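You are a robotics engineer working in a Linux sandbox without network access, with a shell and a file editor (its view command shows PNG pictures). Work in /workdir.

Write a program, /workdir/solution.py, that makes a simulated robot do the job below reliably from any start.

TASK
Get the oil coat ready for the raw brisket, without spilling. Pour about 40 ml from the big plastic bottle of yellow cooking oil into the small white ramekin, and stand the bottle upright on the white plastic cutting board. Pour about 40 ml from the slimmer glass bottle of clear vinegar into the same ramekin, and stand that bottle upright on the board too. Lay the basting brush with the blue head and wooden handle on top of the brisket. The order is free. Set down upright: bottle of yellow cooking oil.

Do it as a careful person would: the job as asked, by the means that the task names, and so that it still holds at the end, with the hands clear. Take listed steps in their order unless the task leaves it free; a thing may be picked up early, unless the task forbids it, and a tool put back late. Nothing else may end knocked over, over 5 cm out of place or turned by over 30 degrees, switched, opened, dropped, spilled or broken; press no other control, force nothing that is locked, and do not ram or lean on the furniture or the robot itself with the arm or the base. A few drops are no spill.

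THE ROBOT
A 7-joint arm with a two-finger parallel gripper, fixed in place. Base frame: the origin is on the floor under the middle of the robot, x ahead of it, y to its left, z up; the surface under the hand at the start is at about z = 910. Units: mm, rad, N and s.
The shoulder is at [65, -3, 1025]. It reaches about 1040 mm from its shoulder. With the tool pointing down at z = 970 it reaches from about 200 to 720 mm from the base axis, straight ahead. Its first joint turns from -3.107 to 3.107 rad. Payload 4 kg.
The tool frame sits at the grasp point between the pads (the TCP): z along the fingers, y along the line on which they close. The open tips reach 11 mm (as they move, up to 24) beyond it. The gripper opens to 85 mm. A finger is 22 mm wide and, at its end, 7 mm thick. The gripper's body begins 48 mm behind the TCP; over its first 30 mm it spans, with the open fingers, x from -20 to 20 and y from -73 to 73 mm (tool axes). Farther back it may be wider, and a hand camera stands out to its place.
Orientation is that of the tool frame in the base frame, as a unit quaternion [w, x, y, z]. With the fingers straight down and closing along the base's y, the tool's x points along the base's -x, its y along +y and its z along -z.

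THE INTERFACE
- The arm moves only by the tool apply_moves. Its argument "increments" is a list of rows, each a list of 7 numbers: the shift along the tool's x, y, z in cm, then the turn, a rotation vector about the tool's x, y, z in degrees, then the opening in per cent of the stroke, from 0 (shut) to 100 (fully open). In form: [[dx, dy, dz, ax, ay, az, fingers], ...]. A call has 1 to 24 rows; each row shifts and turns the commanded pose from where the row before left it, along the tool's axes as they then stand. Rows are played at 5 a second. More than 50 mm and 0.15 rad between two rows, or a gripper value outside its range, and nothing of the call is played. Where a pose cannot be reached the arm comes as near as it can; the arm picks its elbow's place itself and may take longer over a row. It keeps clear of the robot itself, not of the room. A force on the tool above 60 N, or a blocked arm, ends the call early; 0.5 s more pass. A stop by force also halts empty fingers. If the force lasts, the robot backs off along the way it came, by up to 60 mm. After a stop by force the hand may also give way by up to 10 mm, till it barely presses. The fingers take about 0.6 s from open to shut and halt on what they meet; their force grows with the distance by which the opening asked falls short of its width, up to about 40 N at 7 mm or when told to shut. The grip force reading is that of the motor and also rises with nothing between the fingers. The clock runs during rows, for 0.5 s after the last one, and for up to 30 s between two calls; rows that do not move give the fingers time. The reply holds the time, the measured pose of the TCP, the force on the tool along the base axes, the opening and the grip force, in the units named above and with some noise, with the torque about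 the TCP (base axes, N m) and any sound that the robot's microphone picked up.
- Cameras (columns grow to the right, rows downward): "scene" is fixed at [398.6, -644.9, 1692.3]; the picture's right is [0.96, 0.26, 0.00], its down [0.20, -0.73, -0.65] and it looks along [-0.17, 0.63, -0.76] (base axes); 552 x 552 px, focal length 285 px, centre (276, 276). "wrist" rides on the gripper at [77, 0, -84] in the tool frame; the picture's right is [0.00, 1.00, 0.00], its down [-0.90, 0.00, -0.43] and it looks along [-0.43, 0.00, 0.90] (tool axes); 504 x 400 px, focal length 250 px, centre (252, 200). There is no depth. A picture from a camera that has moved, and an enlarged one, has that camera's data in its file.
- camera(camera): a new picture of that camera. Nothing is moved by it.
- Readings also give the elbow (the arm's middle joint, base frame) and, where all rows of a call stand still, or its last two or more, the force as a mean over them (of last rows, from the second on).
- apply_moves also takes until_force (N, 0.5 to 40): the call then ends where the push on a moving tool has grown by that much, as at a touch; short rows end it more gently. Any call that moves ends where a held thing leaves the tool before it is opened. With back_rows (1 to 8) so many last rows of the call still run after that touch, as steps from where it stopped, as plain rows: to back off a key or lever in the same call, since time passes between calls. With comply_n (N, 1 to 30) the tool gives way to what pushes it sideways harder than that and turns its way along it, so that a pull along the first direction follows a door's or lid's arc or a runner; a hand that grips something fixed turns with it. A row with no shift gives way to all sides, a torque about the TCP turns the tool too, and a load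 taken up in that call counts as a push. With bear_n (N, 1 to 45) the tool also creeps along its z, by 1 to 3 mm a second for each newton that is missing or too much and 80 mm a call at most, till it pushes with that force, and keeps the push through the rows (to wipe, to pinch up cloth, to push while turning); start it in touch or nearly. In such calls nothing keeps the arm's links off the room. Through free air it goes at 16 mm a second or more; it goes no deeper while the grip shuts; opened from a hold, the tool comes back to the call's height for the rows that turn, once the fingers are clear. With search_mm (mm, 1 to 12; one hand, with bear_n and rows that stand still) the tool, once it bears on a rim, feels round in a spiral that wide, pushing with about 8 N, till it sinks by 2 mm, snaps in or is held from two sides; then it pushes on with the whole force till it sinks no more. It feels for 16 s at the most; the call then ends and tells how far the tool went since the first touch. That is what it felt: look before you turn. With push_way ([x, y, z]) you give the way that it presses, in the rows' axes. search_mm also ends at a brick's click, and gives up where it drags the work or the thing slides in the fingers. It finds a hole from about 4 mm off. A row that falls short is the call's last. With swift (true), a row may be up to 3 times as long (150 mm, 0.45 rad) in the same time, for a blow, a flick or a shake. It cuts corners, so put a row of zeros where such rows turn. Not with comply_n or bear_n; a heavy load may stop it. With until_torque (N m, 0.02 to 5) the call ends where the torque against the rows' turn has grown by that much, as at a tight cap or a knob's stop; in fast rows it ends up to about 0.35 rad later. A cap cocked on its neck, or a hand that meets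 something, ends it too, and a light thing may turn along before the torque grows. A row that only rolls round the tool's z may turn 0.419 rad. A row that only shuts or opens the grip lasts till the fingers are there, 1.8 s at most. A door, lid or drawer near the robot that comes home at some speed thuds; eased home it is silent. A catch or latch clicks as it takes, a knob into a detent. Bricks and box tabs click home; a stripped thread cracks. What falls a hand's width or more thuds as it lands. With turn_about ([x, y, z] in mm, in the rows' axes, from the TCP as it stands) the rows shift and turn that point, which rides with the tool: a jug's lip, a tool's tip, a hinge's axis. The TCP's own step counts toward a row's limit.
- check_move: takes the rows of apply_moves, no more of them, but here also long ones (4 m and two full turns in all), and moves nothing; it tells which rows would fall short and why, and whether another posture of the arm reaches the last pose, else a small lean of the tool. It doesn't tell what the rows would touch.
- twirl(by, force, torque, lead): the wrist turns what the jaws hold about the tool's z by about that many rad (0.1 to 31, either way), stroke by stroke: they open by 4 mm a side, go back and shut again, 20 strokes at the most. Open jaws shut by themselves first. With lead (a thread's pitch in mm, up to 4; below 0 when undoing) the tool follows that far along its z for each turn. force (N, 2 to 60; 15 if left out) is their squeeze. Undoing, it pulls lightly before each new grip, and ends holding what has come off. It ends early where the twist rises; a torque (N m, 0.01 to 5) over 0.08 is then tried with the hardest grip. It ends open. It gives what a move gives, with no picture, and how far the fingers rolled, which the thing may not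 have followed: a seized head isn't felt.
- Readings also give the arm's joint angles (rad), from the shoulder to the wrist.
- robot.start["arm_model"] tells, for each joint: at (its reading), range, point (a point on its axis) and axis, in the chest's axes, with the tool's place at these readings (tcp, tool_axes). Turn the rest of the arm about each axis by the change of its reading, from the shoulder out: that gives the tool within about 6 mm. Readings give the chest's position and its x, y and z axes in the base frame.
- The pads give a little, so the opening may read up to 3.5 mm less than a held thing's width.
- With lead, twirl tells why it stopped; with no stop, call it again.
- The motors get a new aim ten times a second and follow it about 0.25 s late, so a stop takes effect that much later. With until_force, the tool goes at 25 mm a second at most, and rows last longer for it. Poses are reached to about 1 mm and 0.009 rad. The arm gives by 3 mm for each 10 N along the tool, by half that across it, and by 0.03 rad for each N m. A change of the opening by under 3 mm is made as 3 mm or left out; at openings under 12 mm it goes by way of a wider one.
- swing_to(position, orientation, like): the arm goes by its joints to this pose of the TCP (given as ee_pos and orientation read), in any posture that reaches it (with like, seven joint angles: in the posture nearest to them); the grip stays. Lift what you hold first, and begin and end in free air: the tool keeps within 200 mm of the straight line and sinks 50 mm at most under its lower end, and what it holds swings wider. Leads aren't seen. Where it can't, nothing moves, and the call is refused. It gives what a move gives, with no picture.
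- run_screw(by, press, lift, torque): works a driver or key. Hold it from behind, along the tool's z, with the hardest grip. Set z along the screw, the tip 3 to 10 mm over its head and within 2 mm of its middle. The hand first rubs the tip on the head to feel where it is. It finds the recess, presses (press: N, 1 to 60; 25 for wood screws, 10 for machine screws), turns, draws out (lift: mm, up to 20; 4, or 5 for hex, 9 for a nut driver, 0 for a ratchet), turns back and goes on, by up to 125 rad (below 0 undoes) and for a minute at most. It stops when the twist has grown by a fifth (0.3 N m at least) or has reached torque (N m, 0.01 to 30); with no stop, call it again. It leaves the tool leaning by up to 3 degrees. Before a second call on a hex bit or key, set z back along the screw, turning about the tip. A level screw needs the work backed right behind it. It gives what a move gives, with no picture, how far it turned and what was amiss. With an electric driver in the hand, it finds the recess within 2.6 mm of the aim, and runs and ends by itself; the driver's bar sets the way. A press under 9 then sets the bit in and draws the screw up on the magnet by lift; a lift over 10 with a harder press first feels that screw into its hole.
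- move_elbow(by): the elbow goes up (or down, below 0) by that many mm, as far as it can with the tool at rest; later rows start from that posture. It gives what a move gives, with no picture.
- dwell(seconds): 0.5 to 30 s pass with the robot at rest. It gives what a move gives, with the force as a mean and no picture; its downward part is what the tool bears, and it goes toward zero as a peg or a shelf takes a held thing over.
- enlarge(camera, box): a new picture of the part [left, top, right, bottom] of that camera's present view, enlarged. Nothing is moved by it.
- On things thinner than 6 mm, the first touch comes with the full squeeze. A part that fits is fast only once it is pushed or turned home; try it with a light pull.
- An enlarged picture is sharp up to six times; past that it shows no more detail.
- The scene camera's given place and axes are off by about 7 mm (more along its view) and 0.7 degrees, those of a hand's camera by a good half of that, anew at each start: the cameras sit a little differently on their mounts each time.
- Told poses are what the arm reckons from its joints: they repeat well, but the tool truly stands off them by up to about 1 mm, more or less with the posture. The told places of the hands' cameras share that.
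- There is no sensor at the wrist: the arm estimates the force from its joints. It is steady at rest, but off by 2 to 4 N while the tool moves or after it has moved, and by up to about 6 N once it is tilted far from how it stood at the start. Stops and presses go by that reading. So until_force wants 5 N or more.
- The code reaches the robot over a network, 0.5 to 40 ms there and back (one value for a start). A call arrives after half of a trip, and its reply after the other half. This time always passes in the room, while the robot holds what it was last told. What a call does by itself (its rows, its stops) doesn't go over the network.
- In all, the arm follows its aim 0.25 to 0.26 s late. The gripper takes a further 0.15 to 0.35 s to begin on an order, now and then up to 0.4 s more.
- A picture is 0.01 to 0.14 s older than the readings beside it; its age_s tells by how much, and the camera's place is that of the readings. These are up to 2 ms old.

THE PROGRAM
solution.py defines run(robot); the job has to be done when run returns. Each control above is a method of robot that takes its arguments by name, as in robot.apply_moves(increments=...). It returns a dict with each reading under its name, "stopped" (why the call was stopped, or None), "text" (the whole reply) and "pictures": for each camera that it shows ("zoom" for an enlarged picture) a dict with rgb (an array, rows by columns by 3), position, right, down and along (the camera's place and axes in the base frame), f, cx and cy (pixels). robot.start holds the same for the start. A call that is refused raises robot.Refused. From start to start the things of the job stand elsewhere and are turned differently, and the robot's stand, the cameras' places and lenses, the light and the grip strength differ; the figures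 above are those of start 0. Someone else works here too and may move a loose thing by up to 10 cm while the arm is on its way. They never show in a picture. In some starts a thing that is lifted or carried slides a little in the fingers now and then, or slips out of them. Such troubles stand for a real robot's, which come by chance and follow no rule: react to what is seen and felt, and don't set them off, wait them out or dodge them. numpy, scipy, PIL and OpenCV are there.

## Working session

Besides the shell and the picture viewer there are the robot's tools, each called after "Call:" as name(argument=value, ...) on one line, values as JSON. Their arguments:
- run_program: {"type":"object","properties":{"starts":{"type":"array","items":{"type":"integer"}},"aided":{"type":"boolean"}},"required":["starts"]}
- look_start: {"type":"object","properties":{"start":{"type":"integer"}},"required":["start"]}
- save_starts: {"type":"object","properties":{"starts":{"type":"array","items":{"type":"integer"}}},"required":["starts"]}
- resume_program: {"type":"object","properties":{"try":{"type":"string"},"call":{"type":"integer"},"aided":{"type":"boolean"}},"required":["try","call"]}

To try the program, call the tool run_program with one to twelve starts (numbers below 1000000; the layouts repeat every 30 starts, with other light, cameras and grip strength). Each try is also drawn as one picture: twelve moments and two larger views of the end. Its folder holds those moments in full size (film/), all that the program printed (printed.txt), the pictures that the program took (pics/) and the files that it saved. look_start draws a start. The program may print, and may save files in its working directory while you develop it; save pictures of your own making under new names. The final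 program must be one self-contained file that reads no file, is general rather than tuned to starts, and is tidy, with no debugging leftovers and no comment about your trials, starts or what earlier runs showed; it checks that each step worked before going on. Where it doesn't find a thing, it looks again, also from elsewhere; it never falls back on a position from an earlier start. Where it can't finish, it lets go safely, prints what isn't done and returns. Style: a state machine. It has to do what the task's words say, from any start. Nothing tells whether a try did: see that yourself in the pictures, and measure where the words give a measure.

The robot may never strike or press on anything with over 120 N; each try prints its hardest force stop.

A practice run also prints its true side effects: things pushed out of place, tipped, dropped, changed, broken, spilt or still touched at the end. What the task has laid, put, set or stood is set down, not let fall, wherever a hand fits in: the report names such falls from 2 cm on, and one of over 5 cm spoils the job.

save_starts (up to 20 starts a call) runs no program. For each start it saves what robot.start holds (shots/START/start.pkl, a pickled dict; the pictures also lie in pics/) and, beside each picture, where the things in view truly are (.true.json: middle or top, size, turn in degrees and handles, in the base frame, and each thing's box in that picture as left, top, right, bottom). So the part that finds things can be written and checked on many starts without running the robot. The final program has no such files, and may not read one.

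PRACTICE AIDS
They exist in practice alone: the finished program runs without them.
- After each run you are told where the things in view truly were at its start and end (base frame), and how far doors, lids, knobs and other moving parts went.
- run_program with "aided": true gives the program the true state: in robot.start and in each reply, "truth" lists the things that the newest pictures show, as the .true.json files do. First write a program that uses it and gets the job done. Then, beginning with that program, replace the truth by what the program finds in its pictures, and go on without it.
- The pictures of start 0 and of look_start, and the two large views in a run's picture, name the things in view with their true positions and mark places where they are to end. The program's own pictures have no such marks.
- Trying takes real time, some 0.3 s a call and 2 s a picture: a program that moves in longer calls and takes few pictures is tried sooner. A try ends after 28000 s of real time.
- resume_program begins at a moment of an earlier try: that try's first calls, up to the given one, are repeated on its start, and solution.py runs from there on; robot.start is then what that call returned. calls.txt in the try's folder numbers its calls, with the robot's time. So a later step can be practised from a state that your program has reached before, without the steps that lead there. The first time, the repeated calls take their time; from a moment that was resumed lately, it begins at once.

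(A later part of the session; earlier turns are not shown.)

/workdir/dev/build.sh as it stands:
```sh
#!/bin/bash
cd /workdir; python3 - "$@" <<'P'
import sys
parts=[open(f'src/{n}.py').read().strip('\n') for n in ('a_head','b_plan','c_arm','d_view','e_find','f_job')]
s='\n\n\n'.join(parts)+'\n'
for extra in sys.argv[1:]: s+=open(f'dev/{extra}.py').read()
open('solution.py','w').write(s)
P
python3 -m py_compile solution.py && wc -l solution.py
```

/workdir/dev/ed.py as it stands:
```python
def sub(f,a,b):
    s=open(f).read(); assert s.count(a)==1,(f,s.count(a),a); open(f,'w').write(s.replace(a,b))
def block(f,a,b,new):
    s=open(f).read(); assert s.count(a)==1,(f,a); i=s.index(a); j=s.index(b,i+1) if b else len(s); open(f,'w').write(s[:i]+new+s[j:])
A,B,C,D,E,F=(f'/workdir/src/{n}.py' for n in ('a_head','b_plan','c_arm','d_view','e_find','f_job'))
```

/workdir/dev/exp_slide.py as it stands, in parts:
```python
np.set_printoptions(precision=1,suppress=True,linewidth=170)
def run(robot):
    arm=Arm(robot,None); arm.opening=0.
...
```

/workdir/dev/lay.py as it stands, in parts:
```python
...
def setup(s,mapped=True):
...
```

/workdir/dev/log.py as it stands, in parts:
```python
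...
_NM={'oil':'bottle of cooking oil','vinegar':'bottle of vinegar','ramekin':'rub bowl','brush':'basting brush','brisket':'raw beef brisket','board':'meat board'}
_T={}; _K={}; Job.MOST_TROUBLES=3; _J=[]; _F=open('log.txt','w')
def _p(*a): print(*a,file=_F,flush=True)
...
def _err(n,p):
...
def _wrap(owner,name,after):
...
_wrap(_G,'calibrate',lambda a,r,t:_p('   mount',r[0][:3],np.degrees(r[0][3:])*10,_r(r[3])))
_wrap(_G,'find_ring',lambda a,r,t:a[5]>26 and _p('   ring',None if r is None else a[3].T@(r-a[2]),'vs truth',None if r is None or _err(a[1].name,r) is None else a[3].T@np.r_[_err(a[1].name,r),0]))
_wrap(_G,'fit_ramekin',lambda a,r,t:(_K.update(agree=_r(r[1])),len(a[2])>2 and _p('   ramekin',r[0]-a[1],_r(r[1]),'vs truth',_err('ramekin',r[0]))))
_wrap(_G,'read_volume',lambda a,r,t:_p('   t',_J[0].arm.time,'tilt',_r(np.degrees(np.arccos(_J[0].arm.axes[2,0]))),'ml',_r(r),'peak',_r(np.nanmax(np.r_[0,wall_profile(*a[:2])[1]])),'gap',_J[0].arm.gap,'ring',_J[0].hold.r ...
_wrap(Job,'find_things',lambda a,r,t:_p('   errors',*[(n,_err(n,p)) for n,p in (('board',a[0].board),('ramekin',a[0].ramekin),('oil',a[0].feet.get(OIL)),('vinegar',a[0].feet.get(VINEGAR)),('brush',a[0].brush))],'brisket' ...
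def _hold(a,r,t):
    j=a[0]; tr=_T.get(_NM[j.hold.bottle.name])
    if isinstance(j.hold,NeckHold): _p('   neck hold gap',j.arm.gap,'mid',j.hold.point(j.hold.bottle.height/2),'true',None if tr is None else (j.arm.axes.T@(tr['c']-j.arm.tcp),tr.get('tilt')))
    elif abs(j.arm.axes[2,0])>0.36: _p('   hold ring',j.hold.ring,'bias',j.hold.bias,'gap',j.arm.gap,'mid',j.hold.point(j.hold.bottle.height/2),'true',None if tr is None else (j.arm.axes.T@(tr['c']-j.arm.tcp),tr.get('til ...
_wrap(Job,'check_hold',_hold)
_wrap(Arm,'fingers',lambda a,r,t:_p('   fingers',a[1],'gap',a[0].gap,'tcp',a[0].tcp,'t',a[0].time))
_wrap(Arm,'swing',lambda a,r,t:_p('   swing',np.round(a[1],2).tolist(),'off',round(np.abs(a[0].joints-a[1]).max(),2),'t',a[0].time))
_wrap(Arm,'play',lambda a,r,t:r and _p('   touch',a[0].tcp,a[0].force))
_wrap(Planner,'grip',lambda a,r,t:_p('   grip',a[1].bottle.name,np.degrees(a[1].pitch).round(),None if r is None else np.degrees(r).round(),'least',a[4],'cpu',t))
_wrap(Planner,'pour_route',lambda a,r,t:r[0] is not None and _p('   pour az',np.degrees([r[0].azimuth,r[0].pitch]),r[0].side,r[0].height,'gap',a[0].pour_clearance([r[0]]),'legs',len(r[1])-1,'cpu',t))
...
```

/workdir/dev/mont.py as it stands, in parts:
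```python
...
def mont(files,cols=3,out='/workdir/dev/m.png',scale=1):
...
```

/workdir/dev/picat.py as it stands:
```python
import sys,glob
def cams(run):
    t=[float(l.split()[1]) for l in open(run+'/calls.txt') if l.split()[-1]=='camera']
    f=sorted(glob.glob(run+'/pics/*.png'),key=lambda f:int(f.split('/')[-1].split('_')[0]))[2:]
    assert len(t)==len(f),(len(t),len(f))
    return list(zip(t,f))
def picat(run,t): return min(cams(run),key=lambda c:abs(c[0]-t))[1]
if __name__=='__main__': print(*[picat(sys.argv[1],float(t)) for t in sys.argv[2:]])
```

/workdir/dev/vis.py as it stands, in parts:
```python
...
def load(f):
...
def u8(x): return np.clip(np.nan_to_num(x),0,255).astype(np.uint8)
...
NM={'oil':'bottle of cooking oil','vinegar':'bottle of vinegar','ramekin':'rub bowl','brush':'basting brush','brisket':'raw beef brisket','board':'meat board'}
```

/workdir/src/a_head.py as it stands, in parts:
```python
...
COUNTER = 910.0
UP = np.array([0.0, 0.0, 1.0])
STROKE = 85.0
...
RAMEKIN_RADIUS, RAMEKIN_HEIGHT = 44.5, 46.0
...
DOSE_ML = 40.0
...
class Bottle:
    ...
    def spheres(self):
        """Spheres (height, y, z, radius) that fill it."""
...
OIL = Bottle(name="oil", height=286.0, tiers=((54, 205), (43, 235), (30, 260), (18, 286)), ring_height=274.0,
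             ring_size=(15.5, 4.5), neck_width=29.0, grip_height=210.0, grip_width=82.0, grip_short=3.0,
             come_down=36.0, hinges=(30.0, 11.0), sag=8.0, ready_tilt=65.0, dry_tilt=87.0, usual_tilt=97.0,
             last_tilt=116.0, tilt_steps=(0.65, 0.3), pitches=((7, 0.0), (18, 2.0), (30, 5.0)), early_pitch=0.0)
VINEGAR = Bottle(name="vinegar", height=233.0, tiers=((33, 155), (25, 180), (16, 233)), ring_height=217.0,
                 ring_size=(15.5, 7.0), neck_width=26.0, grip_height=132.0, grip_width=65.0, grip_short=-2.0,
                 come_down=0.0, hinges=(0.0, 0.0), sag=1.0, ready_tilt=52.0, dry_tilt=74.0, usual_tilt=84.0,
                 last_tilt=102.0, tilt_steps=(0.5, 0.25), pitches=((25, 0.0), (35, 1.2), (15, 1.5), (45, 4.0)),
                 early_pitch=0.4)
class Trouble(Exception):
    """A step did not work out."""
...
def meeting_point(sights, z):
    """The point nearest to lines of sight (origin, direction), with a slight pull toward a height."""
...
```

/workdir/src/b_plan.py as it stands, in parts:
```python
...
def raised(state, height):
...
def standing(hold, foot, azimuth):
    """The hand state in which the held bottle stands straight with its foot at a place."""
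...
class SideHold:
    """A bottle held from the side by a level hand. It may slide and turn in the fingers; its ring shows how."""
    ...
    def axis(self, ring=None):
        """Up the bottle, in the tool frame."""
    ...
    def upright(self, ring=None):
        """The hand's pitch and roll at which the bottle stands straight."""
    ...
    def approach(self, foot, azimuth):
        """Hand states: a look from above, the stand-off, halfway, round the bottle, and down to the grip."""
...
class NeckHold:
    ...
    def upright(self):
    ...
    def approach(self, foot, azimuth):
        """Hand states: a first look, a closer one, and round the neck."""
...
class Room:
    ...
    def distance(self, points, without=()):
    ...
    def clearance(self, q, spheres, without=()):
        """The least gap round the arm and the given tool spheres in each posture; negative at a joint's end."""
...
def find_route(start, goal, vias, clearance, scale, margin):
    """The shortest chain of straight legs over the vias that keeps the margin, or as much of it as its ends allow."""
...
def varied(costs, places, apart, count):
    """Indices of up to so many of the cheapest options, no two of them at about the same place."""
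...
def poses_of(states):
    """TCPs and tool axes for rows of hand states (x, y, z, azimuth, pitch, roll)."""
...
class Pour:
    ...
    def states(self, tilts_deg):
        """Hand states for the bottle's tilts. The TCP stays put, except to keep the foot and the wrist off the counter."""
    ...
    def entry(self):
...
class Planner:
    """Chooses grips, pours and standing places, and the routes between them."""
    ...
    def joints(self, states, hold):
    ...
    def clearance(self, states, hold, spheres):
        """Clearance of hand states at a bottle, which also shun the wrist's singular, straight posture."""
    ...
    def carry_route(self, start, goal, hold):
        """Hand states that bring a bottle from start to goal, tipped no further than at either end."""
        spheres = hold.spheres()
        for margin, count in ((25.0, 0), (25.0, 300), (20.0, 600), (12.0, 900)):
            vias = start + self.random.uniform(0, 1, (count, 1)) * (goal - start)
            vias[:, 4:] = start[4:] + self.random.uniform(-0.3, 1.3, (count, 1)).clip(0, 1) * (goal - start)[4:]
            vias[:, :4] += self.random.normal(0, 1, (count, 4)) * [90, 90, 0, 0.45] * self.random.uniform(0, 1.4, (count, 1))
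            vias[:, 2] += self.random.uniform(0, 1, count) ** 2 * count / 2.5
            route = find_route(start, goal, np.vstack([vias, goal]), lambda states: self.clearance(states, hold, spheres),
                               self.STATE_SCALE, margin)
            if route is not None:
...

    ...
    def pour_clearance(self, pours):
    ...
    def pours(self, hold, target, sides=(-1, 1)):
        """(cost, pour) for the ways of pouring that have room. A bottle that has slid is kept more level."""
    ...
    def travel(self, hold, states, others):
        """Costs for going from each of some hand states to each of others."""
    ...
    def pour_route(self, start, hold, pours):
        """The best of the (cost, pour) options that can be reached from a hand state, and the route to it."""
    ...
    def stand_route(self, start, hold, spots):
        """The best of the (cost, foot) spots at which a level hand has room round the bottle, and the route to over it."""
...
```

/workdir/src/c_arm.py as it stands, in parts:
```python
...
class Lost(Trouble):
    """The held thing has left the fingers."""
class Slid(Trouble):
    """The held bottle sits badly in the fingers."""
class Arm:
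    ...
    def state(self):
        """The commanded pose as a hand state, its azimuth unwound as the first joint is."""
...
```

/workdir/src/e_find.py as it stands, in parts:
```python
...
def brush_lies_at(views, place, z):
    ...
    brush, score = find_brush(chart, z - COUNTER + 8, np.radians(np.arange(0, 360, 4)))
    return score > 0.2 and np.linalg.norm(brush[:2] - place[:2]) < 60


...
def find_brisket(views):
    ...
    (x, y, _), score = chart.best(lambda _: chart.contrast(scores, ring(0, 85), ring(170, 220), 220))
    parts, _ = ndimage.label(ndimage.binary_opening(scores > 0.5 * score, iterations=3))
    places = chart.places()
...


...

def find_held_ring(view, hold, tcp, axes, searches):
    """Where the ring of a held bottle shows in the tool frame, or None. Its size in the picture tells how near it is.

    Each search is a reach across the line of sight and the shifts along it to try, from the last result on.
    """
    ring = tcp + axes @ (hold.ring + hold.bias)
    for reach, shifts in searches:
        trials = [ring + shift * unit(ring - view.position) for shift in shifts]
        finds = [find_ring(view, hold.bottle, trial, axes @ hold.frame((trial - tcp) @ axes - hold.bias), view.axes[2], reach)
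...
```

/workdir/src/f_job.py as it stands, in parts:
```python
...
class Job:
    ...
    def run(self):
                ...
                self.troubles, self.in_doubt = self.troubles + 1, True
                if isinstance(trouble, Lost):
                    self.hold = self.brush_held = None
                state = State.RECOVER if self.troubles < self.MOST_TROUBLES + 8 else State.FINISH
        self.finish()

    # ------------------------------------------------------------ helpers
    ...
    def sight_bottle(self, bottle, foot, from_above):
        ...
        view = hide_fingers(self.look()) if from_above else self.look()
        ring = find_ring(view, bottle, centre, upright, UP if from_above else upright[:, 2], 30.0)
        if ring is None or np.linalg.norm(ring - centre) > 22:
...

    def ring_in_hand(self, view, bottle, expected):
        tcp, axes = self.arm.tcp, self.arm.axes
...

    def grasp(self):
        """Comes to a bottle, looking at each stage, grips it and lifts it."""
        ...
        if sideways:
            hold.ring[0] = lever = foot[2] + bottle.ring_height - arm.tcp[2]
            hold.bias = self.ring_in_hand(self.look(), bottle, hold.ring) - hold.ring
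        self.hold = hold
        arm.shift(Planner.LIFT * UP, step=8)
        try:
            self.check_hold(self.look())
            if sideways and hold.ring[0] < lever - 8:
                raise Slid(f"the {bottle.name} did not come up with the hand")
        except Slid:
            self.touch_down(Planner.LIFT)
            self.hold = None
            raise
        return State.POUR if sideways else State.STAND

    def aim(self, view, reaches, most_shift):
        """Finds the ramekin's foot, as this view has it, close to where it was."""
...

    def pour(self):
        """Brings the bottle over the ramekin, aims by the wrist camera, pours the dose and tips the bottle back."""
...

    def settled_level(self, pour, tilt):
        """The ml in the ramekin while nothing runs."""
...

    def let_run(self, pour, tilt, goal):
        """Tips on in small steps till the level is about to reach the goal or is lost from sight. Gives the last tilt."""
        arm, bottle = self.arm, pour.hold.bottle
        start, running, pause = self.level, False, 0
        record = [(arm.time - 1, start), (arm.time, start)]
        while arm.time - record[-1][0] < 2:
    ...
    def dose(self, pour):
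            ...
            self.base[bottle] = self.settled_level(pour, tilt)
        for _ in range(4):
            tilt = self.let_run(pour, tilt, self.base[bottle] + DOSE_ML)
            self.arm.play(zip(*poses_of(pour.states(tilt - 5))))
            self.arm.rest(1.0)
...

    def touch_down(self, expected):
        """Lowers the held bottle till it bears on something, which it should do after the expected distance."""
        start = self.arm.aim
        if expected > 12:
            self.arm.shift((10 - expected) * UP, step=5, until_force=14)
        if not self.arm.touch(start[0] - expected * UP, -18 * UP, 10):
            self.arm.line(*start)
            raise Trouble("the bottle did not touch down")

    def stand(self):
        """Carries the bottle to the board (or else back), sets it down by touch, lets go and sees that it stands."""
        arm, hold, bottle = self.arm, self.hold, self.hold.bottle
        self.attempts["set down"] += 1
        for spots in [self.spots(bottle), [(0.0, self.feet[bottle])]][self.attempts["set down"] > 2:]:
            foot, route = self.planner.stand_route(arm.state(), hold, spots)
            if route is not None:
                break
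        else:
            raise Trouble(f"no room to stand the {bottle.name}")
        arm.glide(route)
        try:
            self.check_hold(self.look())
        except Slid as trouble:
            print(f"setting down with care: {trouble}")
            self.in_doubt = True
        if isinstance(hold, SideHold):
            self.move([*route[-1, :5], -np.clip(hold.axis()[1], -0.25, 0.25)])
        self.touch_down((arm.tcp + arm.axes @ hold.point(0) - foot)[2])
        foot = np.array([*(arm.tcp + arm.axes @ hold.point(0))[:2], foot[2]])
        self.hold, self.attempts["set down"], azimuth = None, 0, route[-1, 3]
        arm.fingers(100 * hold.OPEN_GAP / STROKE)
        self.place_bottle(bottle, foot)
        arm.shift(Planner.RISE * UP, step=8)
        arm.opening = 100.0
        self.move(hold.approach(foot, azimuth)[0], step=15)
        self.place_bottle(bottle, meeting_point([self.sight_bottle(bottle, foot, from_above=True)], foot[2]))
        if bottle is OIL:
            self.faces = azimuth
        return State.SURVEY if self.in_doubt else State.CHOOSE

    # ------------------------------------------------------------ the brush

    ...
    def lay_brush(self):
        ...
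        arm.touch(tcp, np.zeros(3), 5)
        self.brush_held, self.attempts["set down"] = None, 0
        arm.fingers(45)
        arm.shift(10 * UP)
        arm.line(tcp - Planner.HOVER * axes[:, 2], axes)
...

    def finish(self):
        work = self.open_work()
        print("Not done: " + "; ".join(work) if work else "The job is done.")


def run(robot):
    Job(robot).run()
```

```bash
cd /workdir; cat > dev/e6.py <<'E'
import sys; sys.path.insert(0,'dev')
from ed import *
sub(E,'''def find_held_ring(view, hold, tcp, axes, searches):
    """Where the ring of a held bottle shows in the tool frame, or None. Its size in the picture tells how near it is.

    Each search is a reach across the line of sight and the shifts along it to try, from the last result on.
    """
    ring = tcp + axes @ (hold.ring + hold.bias)
    for reach, shifts in searches:
''','''def find_held_ring(view, hold, tcp, axes, quick=False):
    """Where the ring of a held bottle shows in the tool frame, or None. Its size in the picture tells how near it is.

    Each search has a reach across the line of sight and shifts along it, and starts from the last result.
    """
    ring = tcp + axes @ (hold.ring + hold.bias)
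    for reach, shifts in [(16, (-12, 0, 12))] if quick else [(25, range(-36, 19, 6)), (6, range(-8, 9, 2))]:
''')
sub(F,'''        ring = find_ring(view, bottle, centre, upright, UP''','''        ring, _ = find_ring(view, bottle, centre, upright, UP''')
block(F,'''    def ring_in_hand(self, view, bottle, expected):''','''    def grasp(self):''','''    def ring_in_hand(self, view, hold, quick=False):
        if self.arm.gap < 10:
            raise Lost(f"the {hold.bottle.name} has left the fingers")
        ring = find_held_ring(view, hold, self.arm.tcp, self.arm.axes, quick)
        if ring is None:
            raise Slid(f"the {hold.bottle.name}'s neck is not where it should be in the hand")
        return ring - hold.bias

    def check_hold(self, view=None):
        """Follows the held bottle by its ring, and objects when it has slid or leans too far."""
        hold = self.hold
        if isinstance(hold, SideHold):
            hold.ring = self.ring_in_hand(view or self.look(), hold)
            if np.any(np.abs(hold.upright()) > np.radians([15, 18])):
                raise Slid(f"the {hold.bottle.name} leans in the fingers")
        if self.arm.gap < hold.width - 14:
            raise (Lost if self.arm.gap < 10 else Slid)(f"the {hold.bottle.name} has slid in the fingers")

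''')
block(F,'''            hold.ring[0] = lever = foot[2]''','''        return State.POUR if sideways''','''            hold.ring[0] = lever = foot[2] + bottle.ring_height - arm.tcp[2]
            hold.bias = self.ring_in_hand(self.look(), hold) - hold.ring
            if np.linalg.norm(hold.bias) > 16:
                raise Trouble(f"the {bottle.name} does not stand well between the fingers")
        self.hold = hold
        arm.shift(Planner.LIFT * UP, step=8)
        try:
            self.check_hold()
            if sideways and hold.ring[0] < lever - 12:
                raise Slid(f"the {bottle.name} did not come up with the hand")
        except Slid:
            self.touch_down(Planner.LIFT - 10)
            self.hold = None
            raise
''')
block(F,'''    def pour(self):''','''    def settled_level(''','''    def bring_over(self, sides=(-1, 1)):
        """Carries the bottle to where a pour with room begins, and gives that pour."""
        pour, route = self.planner.pour_route(self.arm.state(), self.hold, self.planner.pours(self.hold, self.ramekin, sides))
        if pour is None:
            raise Trouble(f"no room to pour the {self.hold.bottle.name}")
        self.arm.glide(route)
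        self.check_hold()
        return pour

    def ease(self, states):
        if self.move(states, step=8, until_force=14):
            raise Trouble("something is in the way at the ramekin")

    def pour(self):
        """Brings the bottle over the ramekin, aims by the wrist camera, pours the dose and tips the bottle back."""
        pour = self.bring_over()
        if self.planner.pour_clearance([pour])[0] < 5:
            pour = self.bring_over([pour.side])
        way_in = pour.way_in()[:1]
        try:
            self.ease(pour.way_in())
            way_in, view = pour.way_in(), self.look()
            self.check_hold(view)
            rim = self.aim(view, (14, 7, 3, 2), 18) + RAMEKIN_HEIGHT * UP
            pour.target = view.on_plane(view.project(rim), COUNTER + RAMEKIN_HEIGHT) - RAMEKIN_HEIGHT * UP
            self.place_ramekin(pour.target)
            way_in = pour.way_in()
            self.ease(way_in[-1])
            self.dose(pour)
        finally:
            self.move(way_in[::-1], step=20)
        return State.STAND

    def gauge(self, pour, tilt):
        """Tips the bottle to a tilt and looks: the ml in the ramekin or None, and whether the first oil has come."""
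        self.arm.play(zip(*poses_of(pour.states(tilt))))
        view, hold = self.look(), pour.hold
        foot = self.aim(view, (5, 2), 12)
        volume = read_volume(view, foot, self.level)
        if volume is not None:
            self.level = volume
        if np.linalg.norm((self.ring_in_hand(view, hold, quick=True) - hold.ring) * [1, 1, 0.6]) > 9:
            raise Slid(f"the {hold.bottle.name} has moved in the fingers")
        return volume, hold.bottle is OIL and self.level < 8 and oil_shows(view, foot)

''')
block(F,'''    def touch_down(self, expected):''','''    # ------------------------------------------------------------ the brush''','''    def touch_down(self, expected):
        """Lowers the held bottle till it bears on something, which it should do after the expected distance."""
        start = self.arm.aim
        self.arm.shift((10 - expected) * UP, step=5, until_force=14)
        if not self.arm.touch(start[0] - expected * UP, -30 * UP, 10):
            self.arm.line(*start)
            raise Trouble("the bottle did not touch down")

    def follow_hold(self):
        """Notes how the bottle now sits in the fingers, however badly."""
        try:
            self.check_hold()
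        except Slid:
            self.in_doubt = True

    def stand(self):
        """Carries the bottle to the board (or else back), sets it down by touch, lets go and sees that it stands."""
        arm, hold, bottle = self.arm, self.hold, self.hold.bottle
        self.attempts["set down"] += 1
        self.follow_hold()
        for spots in [self.spots(bottle), [(0.0, self.feet[bottle])]][self.attempts["set down"] > 2:]:
            foot, route = self.planner.stand_route(arm.state(), hold, spots)
            if route is not None:
                break
        else:
            raise Trouble(f"no room to stand the {bottle.name}")
        arm.glide(route)
        azimuth = route[-1, 3]
        for _ in range(3):
            before = np.array(hold.upright())
            self.follow_hold()
            self.move(standing(hold, foot + Planner.LIFT * UP, azimuth), step=10)
            if np.abs(hold.upright() - before).max() < 0.04:
                break
        self.touch_down(Planner.LIFT)
        self.let_go()
        self.place_bottle(bottle, foot)
        arm.shift(Planner.RISE * UP, step=8)
        arm.opening = 100.0
        self.move(hold.approach(foot, azimuth)[0], step=15)
        self.place_bottle(bottle, meeting_point([self.sight_bottle(bottle, foot, from_above=True)], foot[2]))
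        if bottle is OIL:
            self.faces = azimuth
        return State.SURVEY if self.in_doubt else State.CHOOSE

    def let_go(self):
        opening = 45.0 if self.hold is None else 100 * self.hold.OPEN_GAP / STROKE
        self.hold, self.brush_held, self.attempts["set down"] = None, None, 0
        self.arm.fingers(opening)

''')
sub(F,'''        self.brush_held, self.attempts["set down"] = None, 0
        arm.fingers(45)
''','''        self.let_go()
''')
sub(F,'''                if isinstance(trouble, Lost):
                    self.hold = self.brush_held = None
''','''                if isinstance(trouble, Lost):
                    self.hold, self.brush_held, self.attempts["set down"] = None, None, 0
                if isinstance(trouble, Slid) and state is State.POUR:
                    self.planner.slides[self.hold.bottle] += 1
''')
block(F,'''    def finish(self):''','''def run(robot):''','''    def finish(self):
        """Leaves nothing in the hand, and tells how far the job has got."""
        try:
            if self.hold is not None or self.brush_held is not None:
                if self.hold is not None:
                    self.move([*self.arm.state()[:4], *self.hold.upright()], step=10, until_force=14)
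                self.arm.shift((COUNTER - self.arm.tcp[2]) * UP, step=3, until_force=10)
                self.let_go()
                self.back_out()
        except (Trouble, self.robot.Refused) as trouble:
            print(f"FINISH: {trouble}")
        work = self.open_work()
        print("Not done: " + "; ".join(work) if work else "The job is done.")


''')
sub(F,'''            tilt = self.let_run(pour, tilt, self.base[bottle] + DOSE_ML)
''','''            tilt = self.let_run(pour, tilt, self.base[bottle] + DOSE_ML, running=attempt > 0)
''')
sub(F,'''        for _ in range(4):
            tilt = self.let_run''','''        for attempt in range(4):
            tilt = self.let_run''')
sub(F,'def let_run(self, pour, tilt, goal):','def let_run(self, pour, tilt, goal, running):')
sub(F,'''        start, running, pause = self.level, False, 0
''','''        start, pause = self.level, 0
''')
L='/workdir/dev/log.py'
sub(L,"a[5]>26 and _p('   ring',None if r is None else a[3].T@(r-a[2]),'vs truth',None if r is None or _err(a[1].name,r) is None else a[3].T@np.r_[_err(a[1].name,r),0]))","a[5]>26 and _p('   ring',None if r[0] is None else a[3].T@(r[0]-a[2]),_r(r[1]),'vs truth',None if r[0] is None or _err(a[1].name,r[0]) is None else a[3].T@np.r_[_err(a[1].name,r[0]),0]))")
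block(L,"def _hold(a,r,t):","_wrap(Arm,'fingers'","""def _hold(a,r,t):
    j,hold=a[0],a[2]; tr=_T.get(_NM[hold.bottle.name]); _K['ring']=r
    if not _K.get('quick'): _p('   hold ring',r,'upright',np.degrees(hold.upright(r)),'bias',hold.bias,'gap',j.arm.gap,'tilt',_r(np.degrees(np.arccos(min(1,j.arm.axes[2]@hold.axis(r))))),'true',None if tr is None else (j.arm.axes.T@(tr['c']-j.arm.tcp),tr.get('tilt')),'t',j.arm.time)
_wrap(Job,'ring_in_hand',_hold)
_wrap(_G,'find_held_ring',lambda a,r,t:_K.update(quick=a[4]))
""")
sub(L,"_r(np.degrees(np.arccos(_J[0].arm.axes[2,0])))","_r(np.degrees(np.arccos(_J[0].arm.axes[2]@_J[0].hold.axis())))")
sub(L,"'ring',_J[0].hold.ring,","'ring',_K['ring'],")
sub(L,"np.degrees(a[1].pitch).round()","np.degrees(a[1].upright()[0]).round()")
sub(L,"Job.MOST_TROUBLES=3","Job.MOST_TROUBLES=4")
E
python3 dev/e6.py; dev/build.sh log; sed -i 's/find_held_ring(v,hold,d\[.tcp.\],d\[.axes.\],FULL)/find_held_ring(v,hold,d["tcp"],d["axes"])/' dev/t32.py
(python3 dev/plantest.py $(seq 0 2 29) > /tmp/p0.txt 2>&1 &  python3 dev/plantest.py $(seq 1 2 29) > /tmp/p1.txt 2>&1; wait); sort -n /tmp/p0.txt /tmp/p1.txt | cut -c1-230
```

```text
1803 solution.py
0 | oil sw1 az75 g34 P(-40 p7 h112 g32 z346) S446,596 | vin sw1 az95 g40 P(75 p25 h100 g21 z175) S333,426 | br2/2  4
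1 | oil sw1 az10 g60 P(-110 p7 h112 g32 z347) S400,596 | vin sw1 az-70 g77 P(-90 p25 h100 g31 z177) S332,363 | br2/2  5
2 | VIN45 sw1 az70 g45 S399,362 z53 | oil sw2 az-40 g24 P(-90 p7 h112 g32 z246) S400,596 | vin sw1 az-45 g67 P(-70 p25 h100 g33 z175) S399,362 | br2/2  9
3 | oil sw1 az60 g62 P(65 p7 h112 g32 z286) S400,596 | vin sw1 az-30 g49 P(-40 p25 h100 g33 z175) S333,426 | br2/2  4
4 | oil sw1 az110 g23 NOPOUR S445,595 | oil sw1 az150 g50 P(110 p7 h112 g32 z325) S445,595 | vin sw2 az120 g40 P(115 p25 h100 g33 z175) S332,426 | br2/2  9
5 | oil sw1 az60 g49 P(70 p7 h100 g14 z299) S400,596 | vin sw1 az90 g40 P(75 p25 h100 g31 z181) S333,426 | br2/2  4
6 | oil sw1 az60 g49 P(70 p7 h124 g13 z298) S400,596 | vin sw1 az90 g40 P(75 p25 h100 g27 z181) S333,426 | br2/2  4
7 | oil sw1 az60 g40 P(70 p7 h100 g14 z309) S400,596 | vin sw1 az85 g29 P(75 p25 h100 g31 z175) S333,426 | br2/2  4
8 | oil sw1 az70 g37 NOPOUR S400,543 | oil sw1 az125 g63 P(-40 p7 h100 g21 z380) S400,596 | vin sw1 az95 g39 P(-45 p25 h100 g33 z204) S333,426 | br2/2  13
9 | oil sw1 az85 g41 P(70 p7 h112 g32 z315) S446,543 | vin sw1 az95 g40 P(75 p25 h100 g33 z175) S333,426 | br2/2  4
10 | oil sw1 az15 g48 P(-90 p7 h112 g30 z339) S400,596 | vin sw1 az-55 g77 P(-75 p25 h100 g33 z188) S332,426 | br2/2  3
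11 | OIL45 sw2 az30 g24 S400,542 z53 | VIN45 sw2 az45 g68 S332,363 z54 | oil sw2 az-50 g92 P(-90 p7 h100 g21 z343) S400,596 | vin sw1 az-55 g38 P(-85 p25 h100 g33 z175) S332,426 | br2/2  10
12 | oil sw1 az60 g56 P(70 p7 h100 g21 z303) S354,596 | vin sw2 az90 g40 P(75 p25 h100 g33 z175) S333,426 | br2/2  3
13 | oil sw1 az60 g51 P(80 p7 h112 g32 z289) S354,596 | vin sw1 az-25 g41 P(-30 p25 h100 g33 z175) S333,426 | br2/2  3
14 | VIN45 sw1 az-40 g48 S467,553 z54 | oil sw1 az-50 g15 P(-65 p7 h112 g32 z300) S354,384 | vin sw2 az110 g38 P(60 p25 h100 g33 z208) S467,617 | br2/2  25
15 | VIN45 sw4 az20 g25 S400,617 z53 | oil sw1 az65 g28 P(-55 p7 h112 g32 z308) S354,384 | vin sw1 az130 g59 P(-45 p25 h100 g33 z244) S467,617 | br1/2  9
16 | VIN45 sw2 az40 g34 S400,617 z58 | oil sw2 az70 g37 P(-60 p7 h100 g18 z328) S354,384 | vin sw1 az135 g62 P(-50 p25 h100 g23 z268) S467,617 | br1/2  13
17 | oil sw1 az15 g43 P(15 p7 h100 g21 z346) S400,596 | vin sw1 az-70 g84 P(-75 p25 h100 g33 z175) S333,426 | br2/2  4
18 | oil sw1 az60 g62 P(70 p7 h112 g32 z315) S446,543 | vin sw1 az-25 g39 P(-35 p25 h100 g33 z175) S333,617 | br2/2  3
19 | OIL45 sw2 az10 g37 S400,543 z63 | oil sw1 az60 g49 P(-35 p7 h112 g32 z336) S446,596 | vin sw1 az80 g43 P(65 p25 h100 g33 z175) S333,426 | br2/2  6
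20 | oil sw1 az90 g25 P(75 p7 h112 g32 z303) S446,384 | vin sw1 az95 g40 P(80 p25 h100 g33 z175) S333,617 | br2/3  4
21 | oil sw1 az95 g56 P(110 p7 h112 g26 z302) S400,596 | vin sw1 az-15 g44 P(-40 p25 h100 g33 z175) S333,490 | br1/2  3
22 | VIN45 sw2 az45 g47 S400,617 z58 | oil sw1 az70 g37 P(-45 p7 h112 g32 z285) S354,384 | vin sw1 az135 g62 P(-35 p25 h100 g32 z202) S467,617 | br1/2  10
23 | oil sw1 az60 g64 P(75 p7 h112 g32 z305) S400,543 | vin sw1 az95 g40 P(75 p25 h100 g33 z175) S333,363 | br2/2  5
24 | oil sw1 az60 g42 P(75 p7 h100 g21 z309) S400,596 | vin sw1 az85 g38 P(80 p25 h100 g33 z175) S333,426 | br2/2  4
25 | oil sw1 az60 g60 P(75 p7 h112 g32 z305) S354,596 | vin sw1 az-25 g41 P(-35 p25 h100 g33 z175) S333,426 | br2/2  3
26 | oil sw1 az15 g49 P(15 p7 h112 g32 z305) S400,596 | vin sw1 az-65 g58 P(-85 p25 h100 g33 z175) S332,426 | br2/3  4
27 | oil sw1 az80 g29 P(70 p7 h112 g32 z269) S446,543 | vin sw1 az-30 g29 P(-40 p25 h100 g33 z175) S333,426 | br2/2  3
28 | OIL45 sw1 az15 g38 S353,437 z77 | oil sw1 az-40 g101 P(-75 p7 h112 g32 z361) S400,596 | vin sw1 az-45 g84 P(-40 p25 h100 g33 z175) S332,426 | br2/2  12
29 | oil sw1 az60 g51 P(80 p7 h112 g32 z307) S446,543 | vin sw1 az85 g42 P(80 p25 h100 g33 z175) S333,426 | br2/2  4
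```

```bash
cd /workdir; cat > dev/e7.py <<'E'
import sys; sys.path.insert(0,'dev')
from ed import *
sub(B,'''        spheres = hold.spheres()
        for margin, count in ((25.0, 0), (25.0, 300)''','''        spheres = hold.spheres()
        corners = [raised(np.r_[end[:4], tipped[4:]], height)
                   for end, tipped, height in product((start, goal), (start, goal), (40, 90, 160, 240))]
        for margin, count in ((25.0, 0), (25.0, 300)''')
sub(B,'''            route = find_route(start, goal, np.vstack([vias, goal]), lambda states: self.clearance(states, hold, spheres),
''','''            route = find_route(start, goal, np.vstack([vias, corners]), lambda states: self.clearance(states, hold, spheres),
''')
E
python3 dev/e7.py
cat > dev/t34.py <<'E'
exec(open('dev/lay.py').read())
for s,az in ((4,110),(8,70)):
    j,Rk,o=setup(s); P=j.planner; hold=SideHold(OIL); stt=raised(hold.approach(j.feet[OIL],np.radians(az))[-1],30)
    pours=P.pours(hold,j.ramekin); entries=np.array([p.entry() for _,p in pours]); print(s,j.feet[OIL],j.feet[VINEGAR],j.ramekin,'start gap',P.clearance(stt[None],hold,hold.spheres()))
    for i in varied(P.travel(hold,stt,entries)[0]+[c for c,_ in pours],entries[:,3:],0.4,9):
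        c,p=pours[i]; t0=time.process_time(); r=[P.carry_route(stt,entries[i],hold) for _ in range(4)]
        print('  ',round(c,1),np.degrees([p.azimuth,p.pitch]),p.side,p.height,P.joints(stt,hold)[0,[0,4,5,6]],P.joints(entries[i],hold)[0,[0,4,5,6]],[None if x is None else len(x) for x in r],round(time.process_time()-t0,1))
E
python3 dev/t34.py
```

```text
4 [293. 450. 910.] [209. 359. 910.] [317. 259. 910.] start gap [12.64]
   1.6 [110.   7.] 1 112.0 [ 0.43  1.5  -1.52 -0.64] [-0.22  2.09 -1.81 -1.53] [5, 5, 5, 6] 1.0
8 [426. 211. 910.] [340. 313. 910.] [326.  47. 910.] start gap [20.37]
   1.6 [-40.   7.] 1 100.0 [-0.31  1.53 -1.55 -0.49] [ 1.31 -1.97 -1.76 -0.7 ] [5, 4, 4, 6] 2.7
```

```bash
cd /workdir; tail -32 runs/026_start13/log.txt | grep -v swing | cut -c1-220; cat > dev/t35.py <<'E'
exec(open('/workdir/dev/vis.py').read())
from picat import cams
ims=[]
for run in sys.argv[1:]:
    D=pickle.load(open(run+'/looks.pkl','rb')); C=cams(run)
    idx=[i for i,d in enumerate(D) if d['state']=='survey'][-20:]
    d=D[idx[-1]]; views=[hide_fingers(View(load(C[i][1]),d['mount'],d['balance'])) for i in idx]
    br,sc=find_brisket(views); top=surface_height(views,br); print(run,br,sc,top,d['truth'][NM['brush']],d['truth'][NM['brisket']])
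    chart=Chart(views,2.0,br[:2]-220,(440,440))
    for dz in (0,4,8,12,16): print(dz,find_brush(chart,top-COUNTER+dz,np.radians(np.arange(0,360,4))))
    h=top-COUNTER+8
    ims+=[u8(np.dstack([chart.mean(lambda r:r[...,k],h) for k in range(3)])*1.3),u8(np.dstack([chart.mean(wood,h),chart.mean(meat,h)*.4,chart.mean(blue,h)])*255)]
mont(ims,4,scale=1.6)
E
python3 dev/t35.py runs/026_start13 runs/026_start5
```

```text
   find_board [494.  582.    1.6] 0.67 cpu 1.1
   find_ramekin [446. 126.   0.] 0.65 cpu 0.9
   mount [-3.5  0.5 -4.6] [ 2.9 -0.5  1.8] 0.9
   find_vinegar [425. 580. 921.] 0.36 cpu 0.7
   find_oil [495. 710. 921.] 0.38 cpu 1.6
   find_brisket [ 680.1 -188.6    3.1] 0.73 cpu 0.1
   find_brush [ 638.1 -132.6    0.1] 0.51 cpu 0.7
   find_brush [ 662.  -126.     0.2] 0.24 cpu 2.6
   errors ('board', array([-3.4, -2.1])) ('ramekin', array([-1.8, -0.5])) ('oil', array([-2.4,  1.2])) ('vinegar', array([-3., -5.])) ('brush', None) brisket (array([ 680.1, -188.6,    3.1]), np.float64(949.0)) laid Fals
== choose 488.2 cpu 110
!! choose Trouble('something is not in sight or cannot be got at') 488.2
== recover 488.2 cpu 128
   fingers 100 gap 85.1 tcp [ 328.4  268.6 1369.9] t 515.5
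runs/026_start13 [ 680.39 -188.83    3.09] 0.7312172 949.0 (array([ 638., -133.,  959.]), 9.0, 2) (array([ 635., -121.,  932.]), None, None)
0 (array([ 642.39, -132.83,    0.14]), np.float32(0.44504598))
4 (array([ 640.39, -132.83,    0.14]), np.float32(0.47752494))
8 (array([ 638.39, -132.83,    0.14]), np.float32(0.49993002))
12 (array([ 636.39, -132.83,    0.14]), np.float32(0.50900537))
16 (array([ 634.39, -132.83,    0.14]), np.float32(0.5030381))
runs/026_start5 [ 536.28 -225.02    2.79] 0.7369889 959.0 (array([ 538., -225.,  958.]), -21.0, 1) (array([ 535., -221.,  932.]), None, None)
0 (array([ 536.28, -225.02,    5.93]), np.float32(0.6575353))
4 (array([ 534.28, -225.02,    5.93]), np.float32(0.6525666))
8 (array([ 532.28, -225.02,    5.93]), np.float32(0.61974263))
12 (array([ 530.28, -225.02,    5.93]), np.float32(0.56550115))
16 (array([ 530.28, -225.02,    5.93]), np.float32(0.503176))
```

View /workdir/dev/m.png

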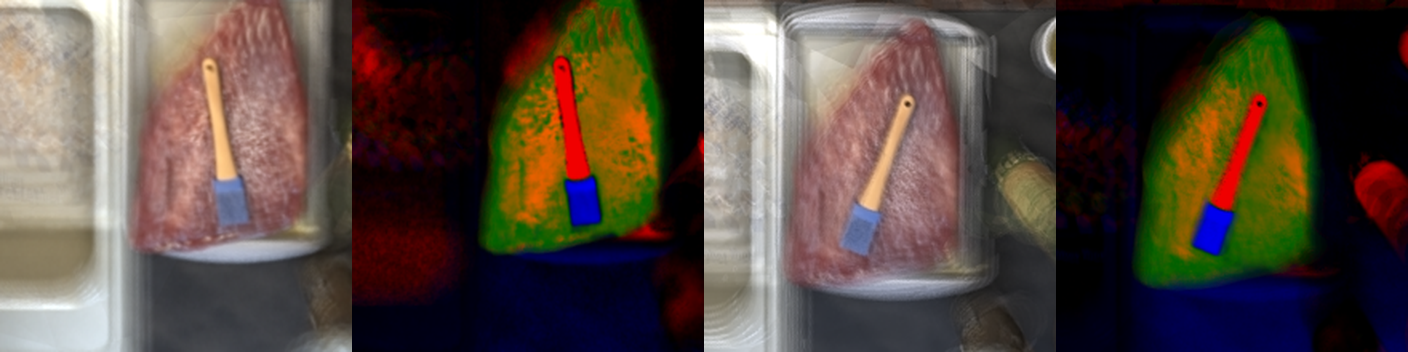

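```bash
cd /workdir; python3 - <<'E'
import sys; sys.path.insert(0,'dev')
from ed import *
sub(E,'''ndimage.label(ndimage.binary_opening(scores > 0.5 * score, iterations=3))''','''ndimage.label(ndimage.binary_opening(ndimage.binary_closing(scores > 0.5 * score, iterations=4), iterations=4))''')
sub(E,'np.linalg.norm(brush[:2] - place[:2]) < 60','np.linalg.norm(brush[:2] - place[:2]) < 70')
E
python3 dev/t35.py runs/026_start13 runs/026_start5 | grep runs; cat > dev/t36.py <<'E'
exec(open('/workdir/dev/vis.py').read())
from picat import cams
for run in sorted(glob.glob('runs/02[4-6]_start*')):
    D=pickle.load(open(run+'/looks.pkl','rb')); C=cams(run)
    idx=list(range(20)); d=D[20]; views=[hide_fingers(View(load(C[i][1]),d['mount'],d['balance'])) for i in idx]
    br,sc=find_brisket(views); print(run,br,sc,surface_height(views,br),d['truth'][NM['brisket']][0])
E
python3 dev/t36.py; dev/build.sh log
```

```text
runs/026_start13 [ 633.89 -125.56    2.79] 0.7312172 960.0 (array([ 638., -133.,  959.]), 9.0, 2) (array([ 635., -121.,  932.]), None, None)
runs/026_start5 [ 535.73 -225.06    2.79] 0.7369889 959.0 (array([ 538., -225.,  958.]), -21.0, 1) (array([ 535., -221.,  932.]), None, None)
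runs/024_start25 [ 638.78 -125.89    2.79] 0.91046286 953.0 [ 635. -121.  932.]
runs/024_start3 [ 635.06 -227.13    2.78] 0.9122503 953.0 [ 635. -221.  932.]
runs/025_start19 [ 589.98 -227.95    2.79] 0.90692407 951.0 [ 585. -221.  932.]
runs/025_start2 [ 225.65 -400.82    2.  ] 0.85314345 955.0 [ 222. -393.  932.]
runs/026_start13 [ 633.99 -125.64    2.78] 0.9125089 952.0 [ 635. -121.  932.]
runs/026_start22 [ 489.26 -174.73    2.78] 0.90233225 954.0 [ 485. -171.  932.]
runs/026_start5 [ 536.79 -224.89    2.79] 0.9071049 954.0 [ 535. -221.  932.]
runs/026_start8 [ 490.78 -175.4     2.79] 0.90050006 956.0 [ 485. -171.  932.]
1805 solution.py
```

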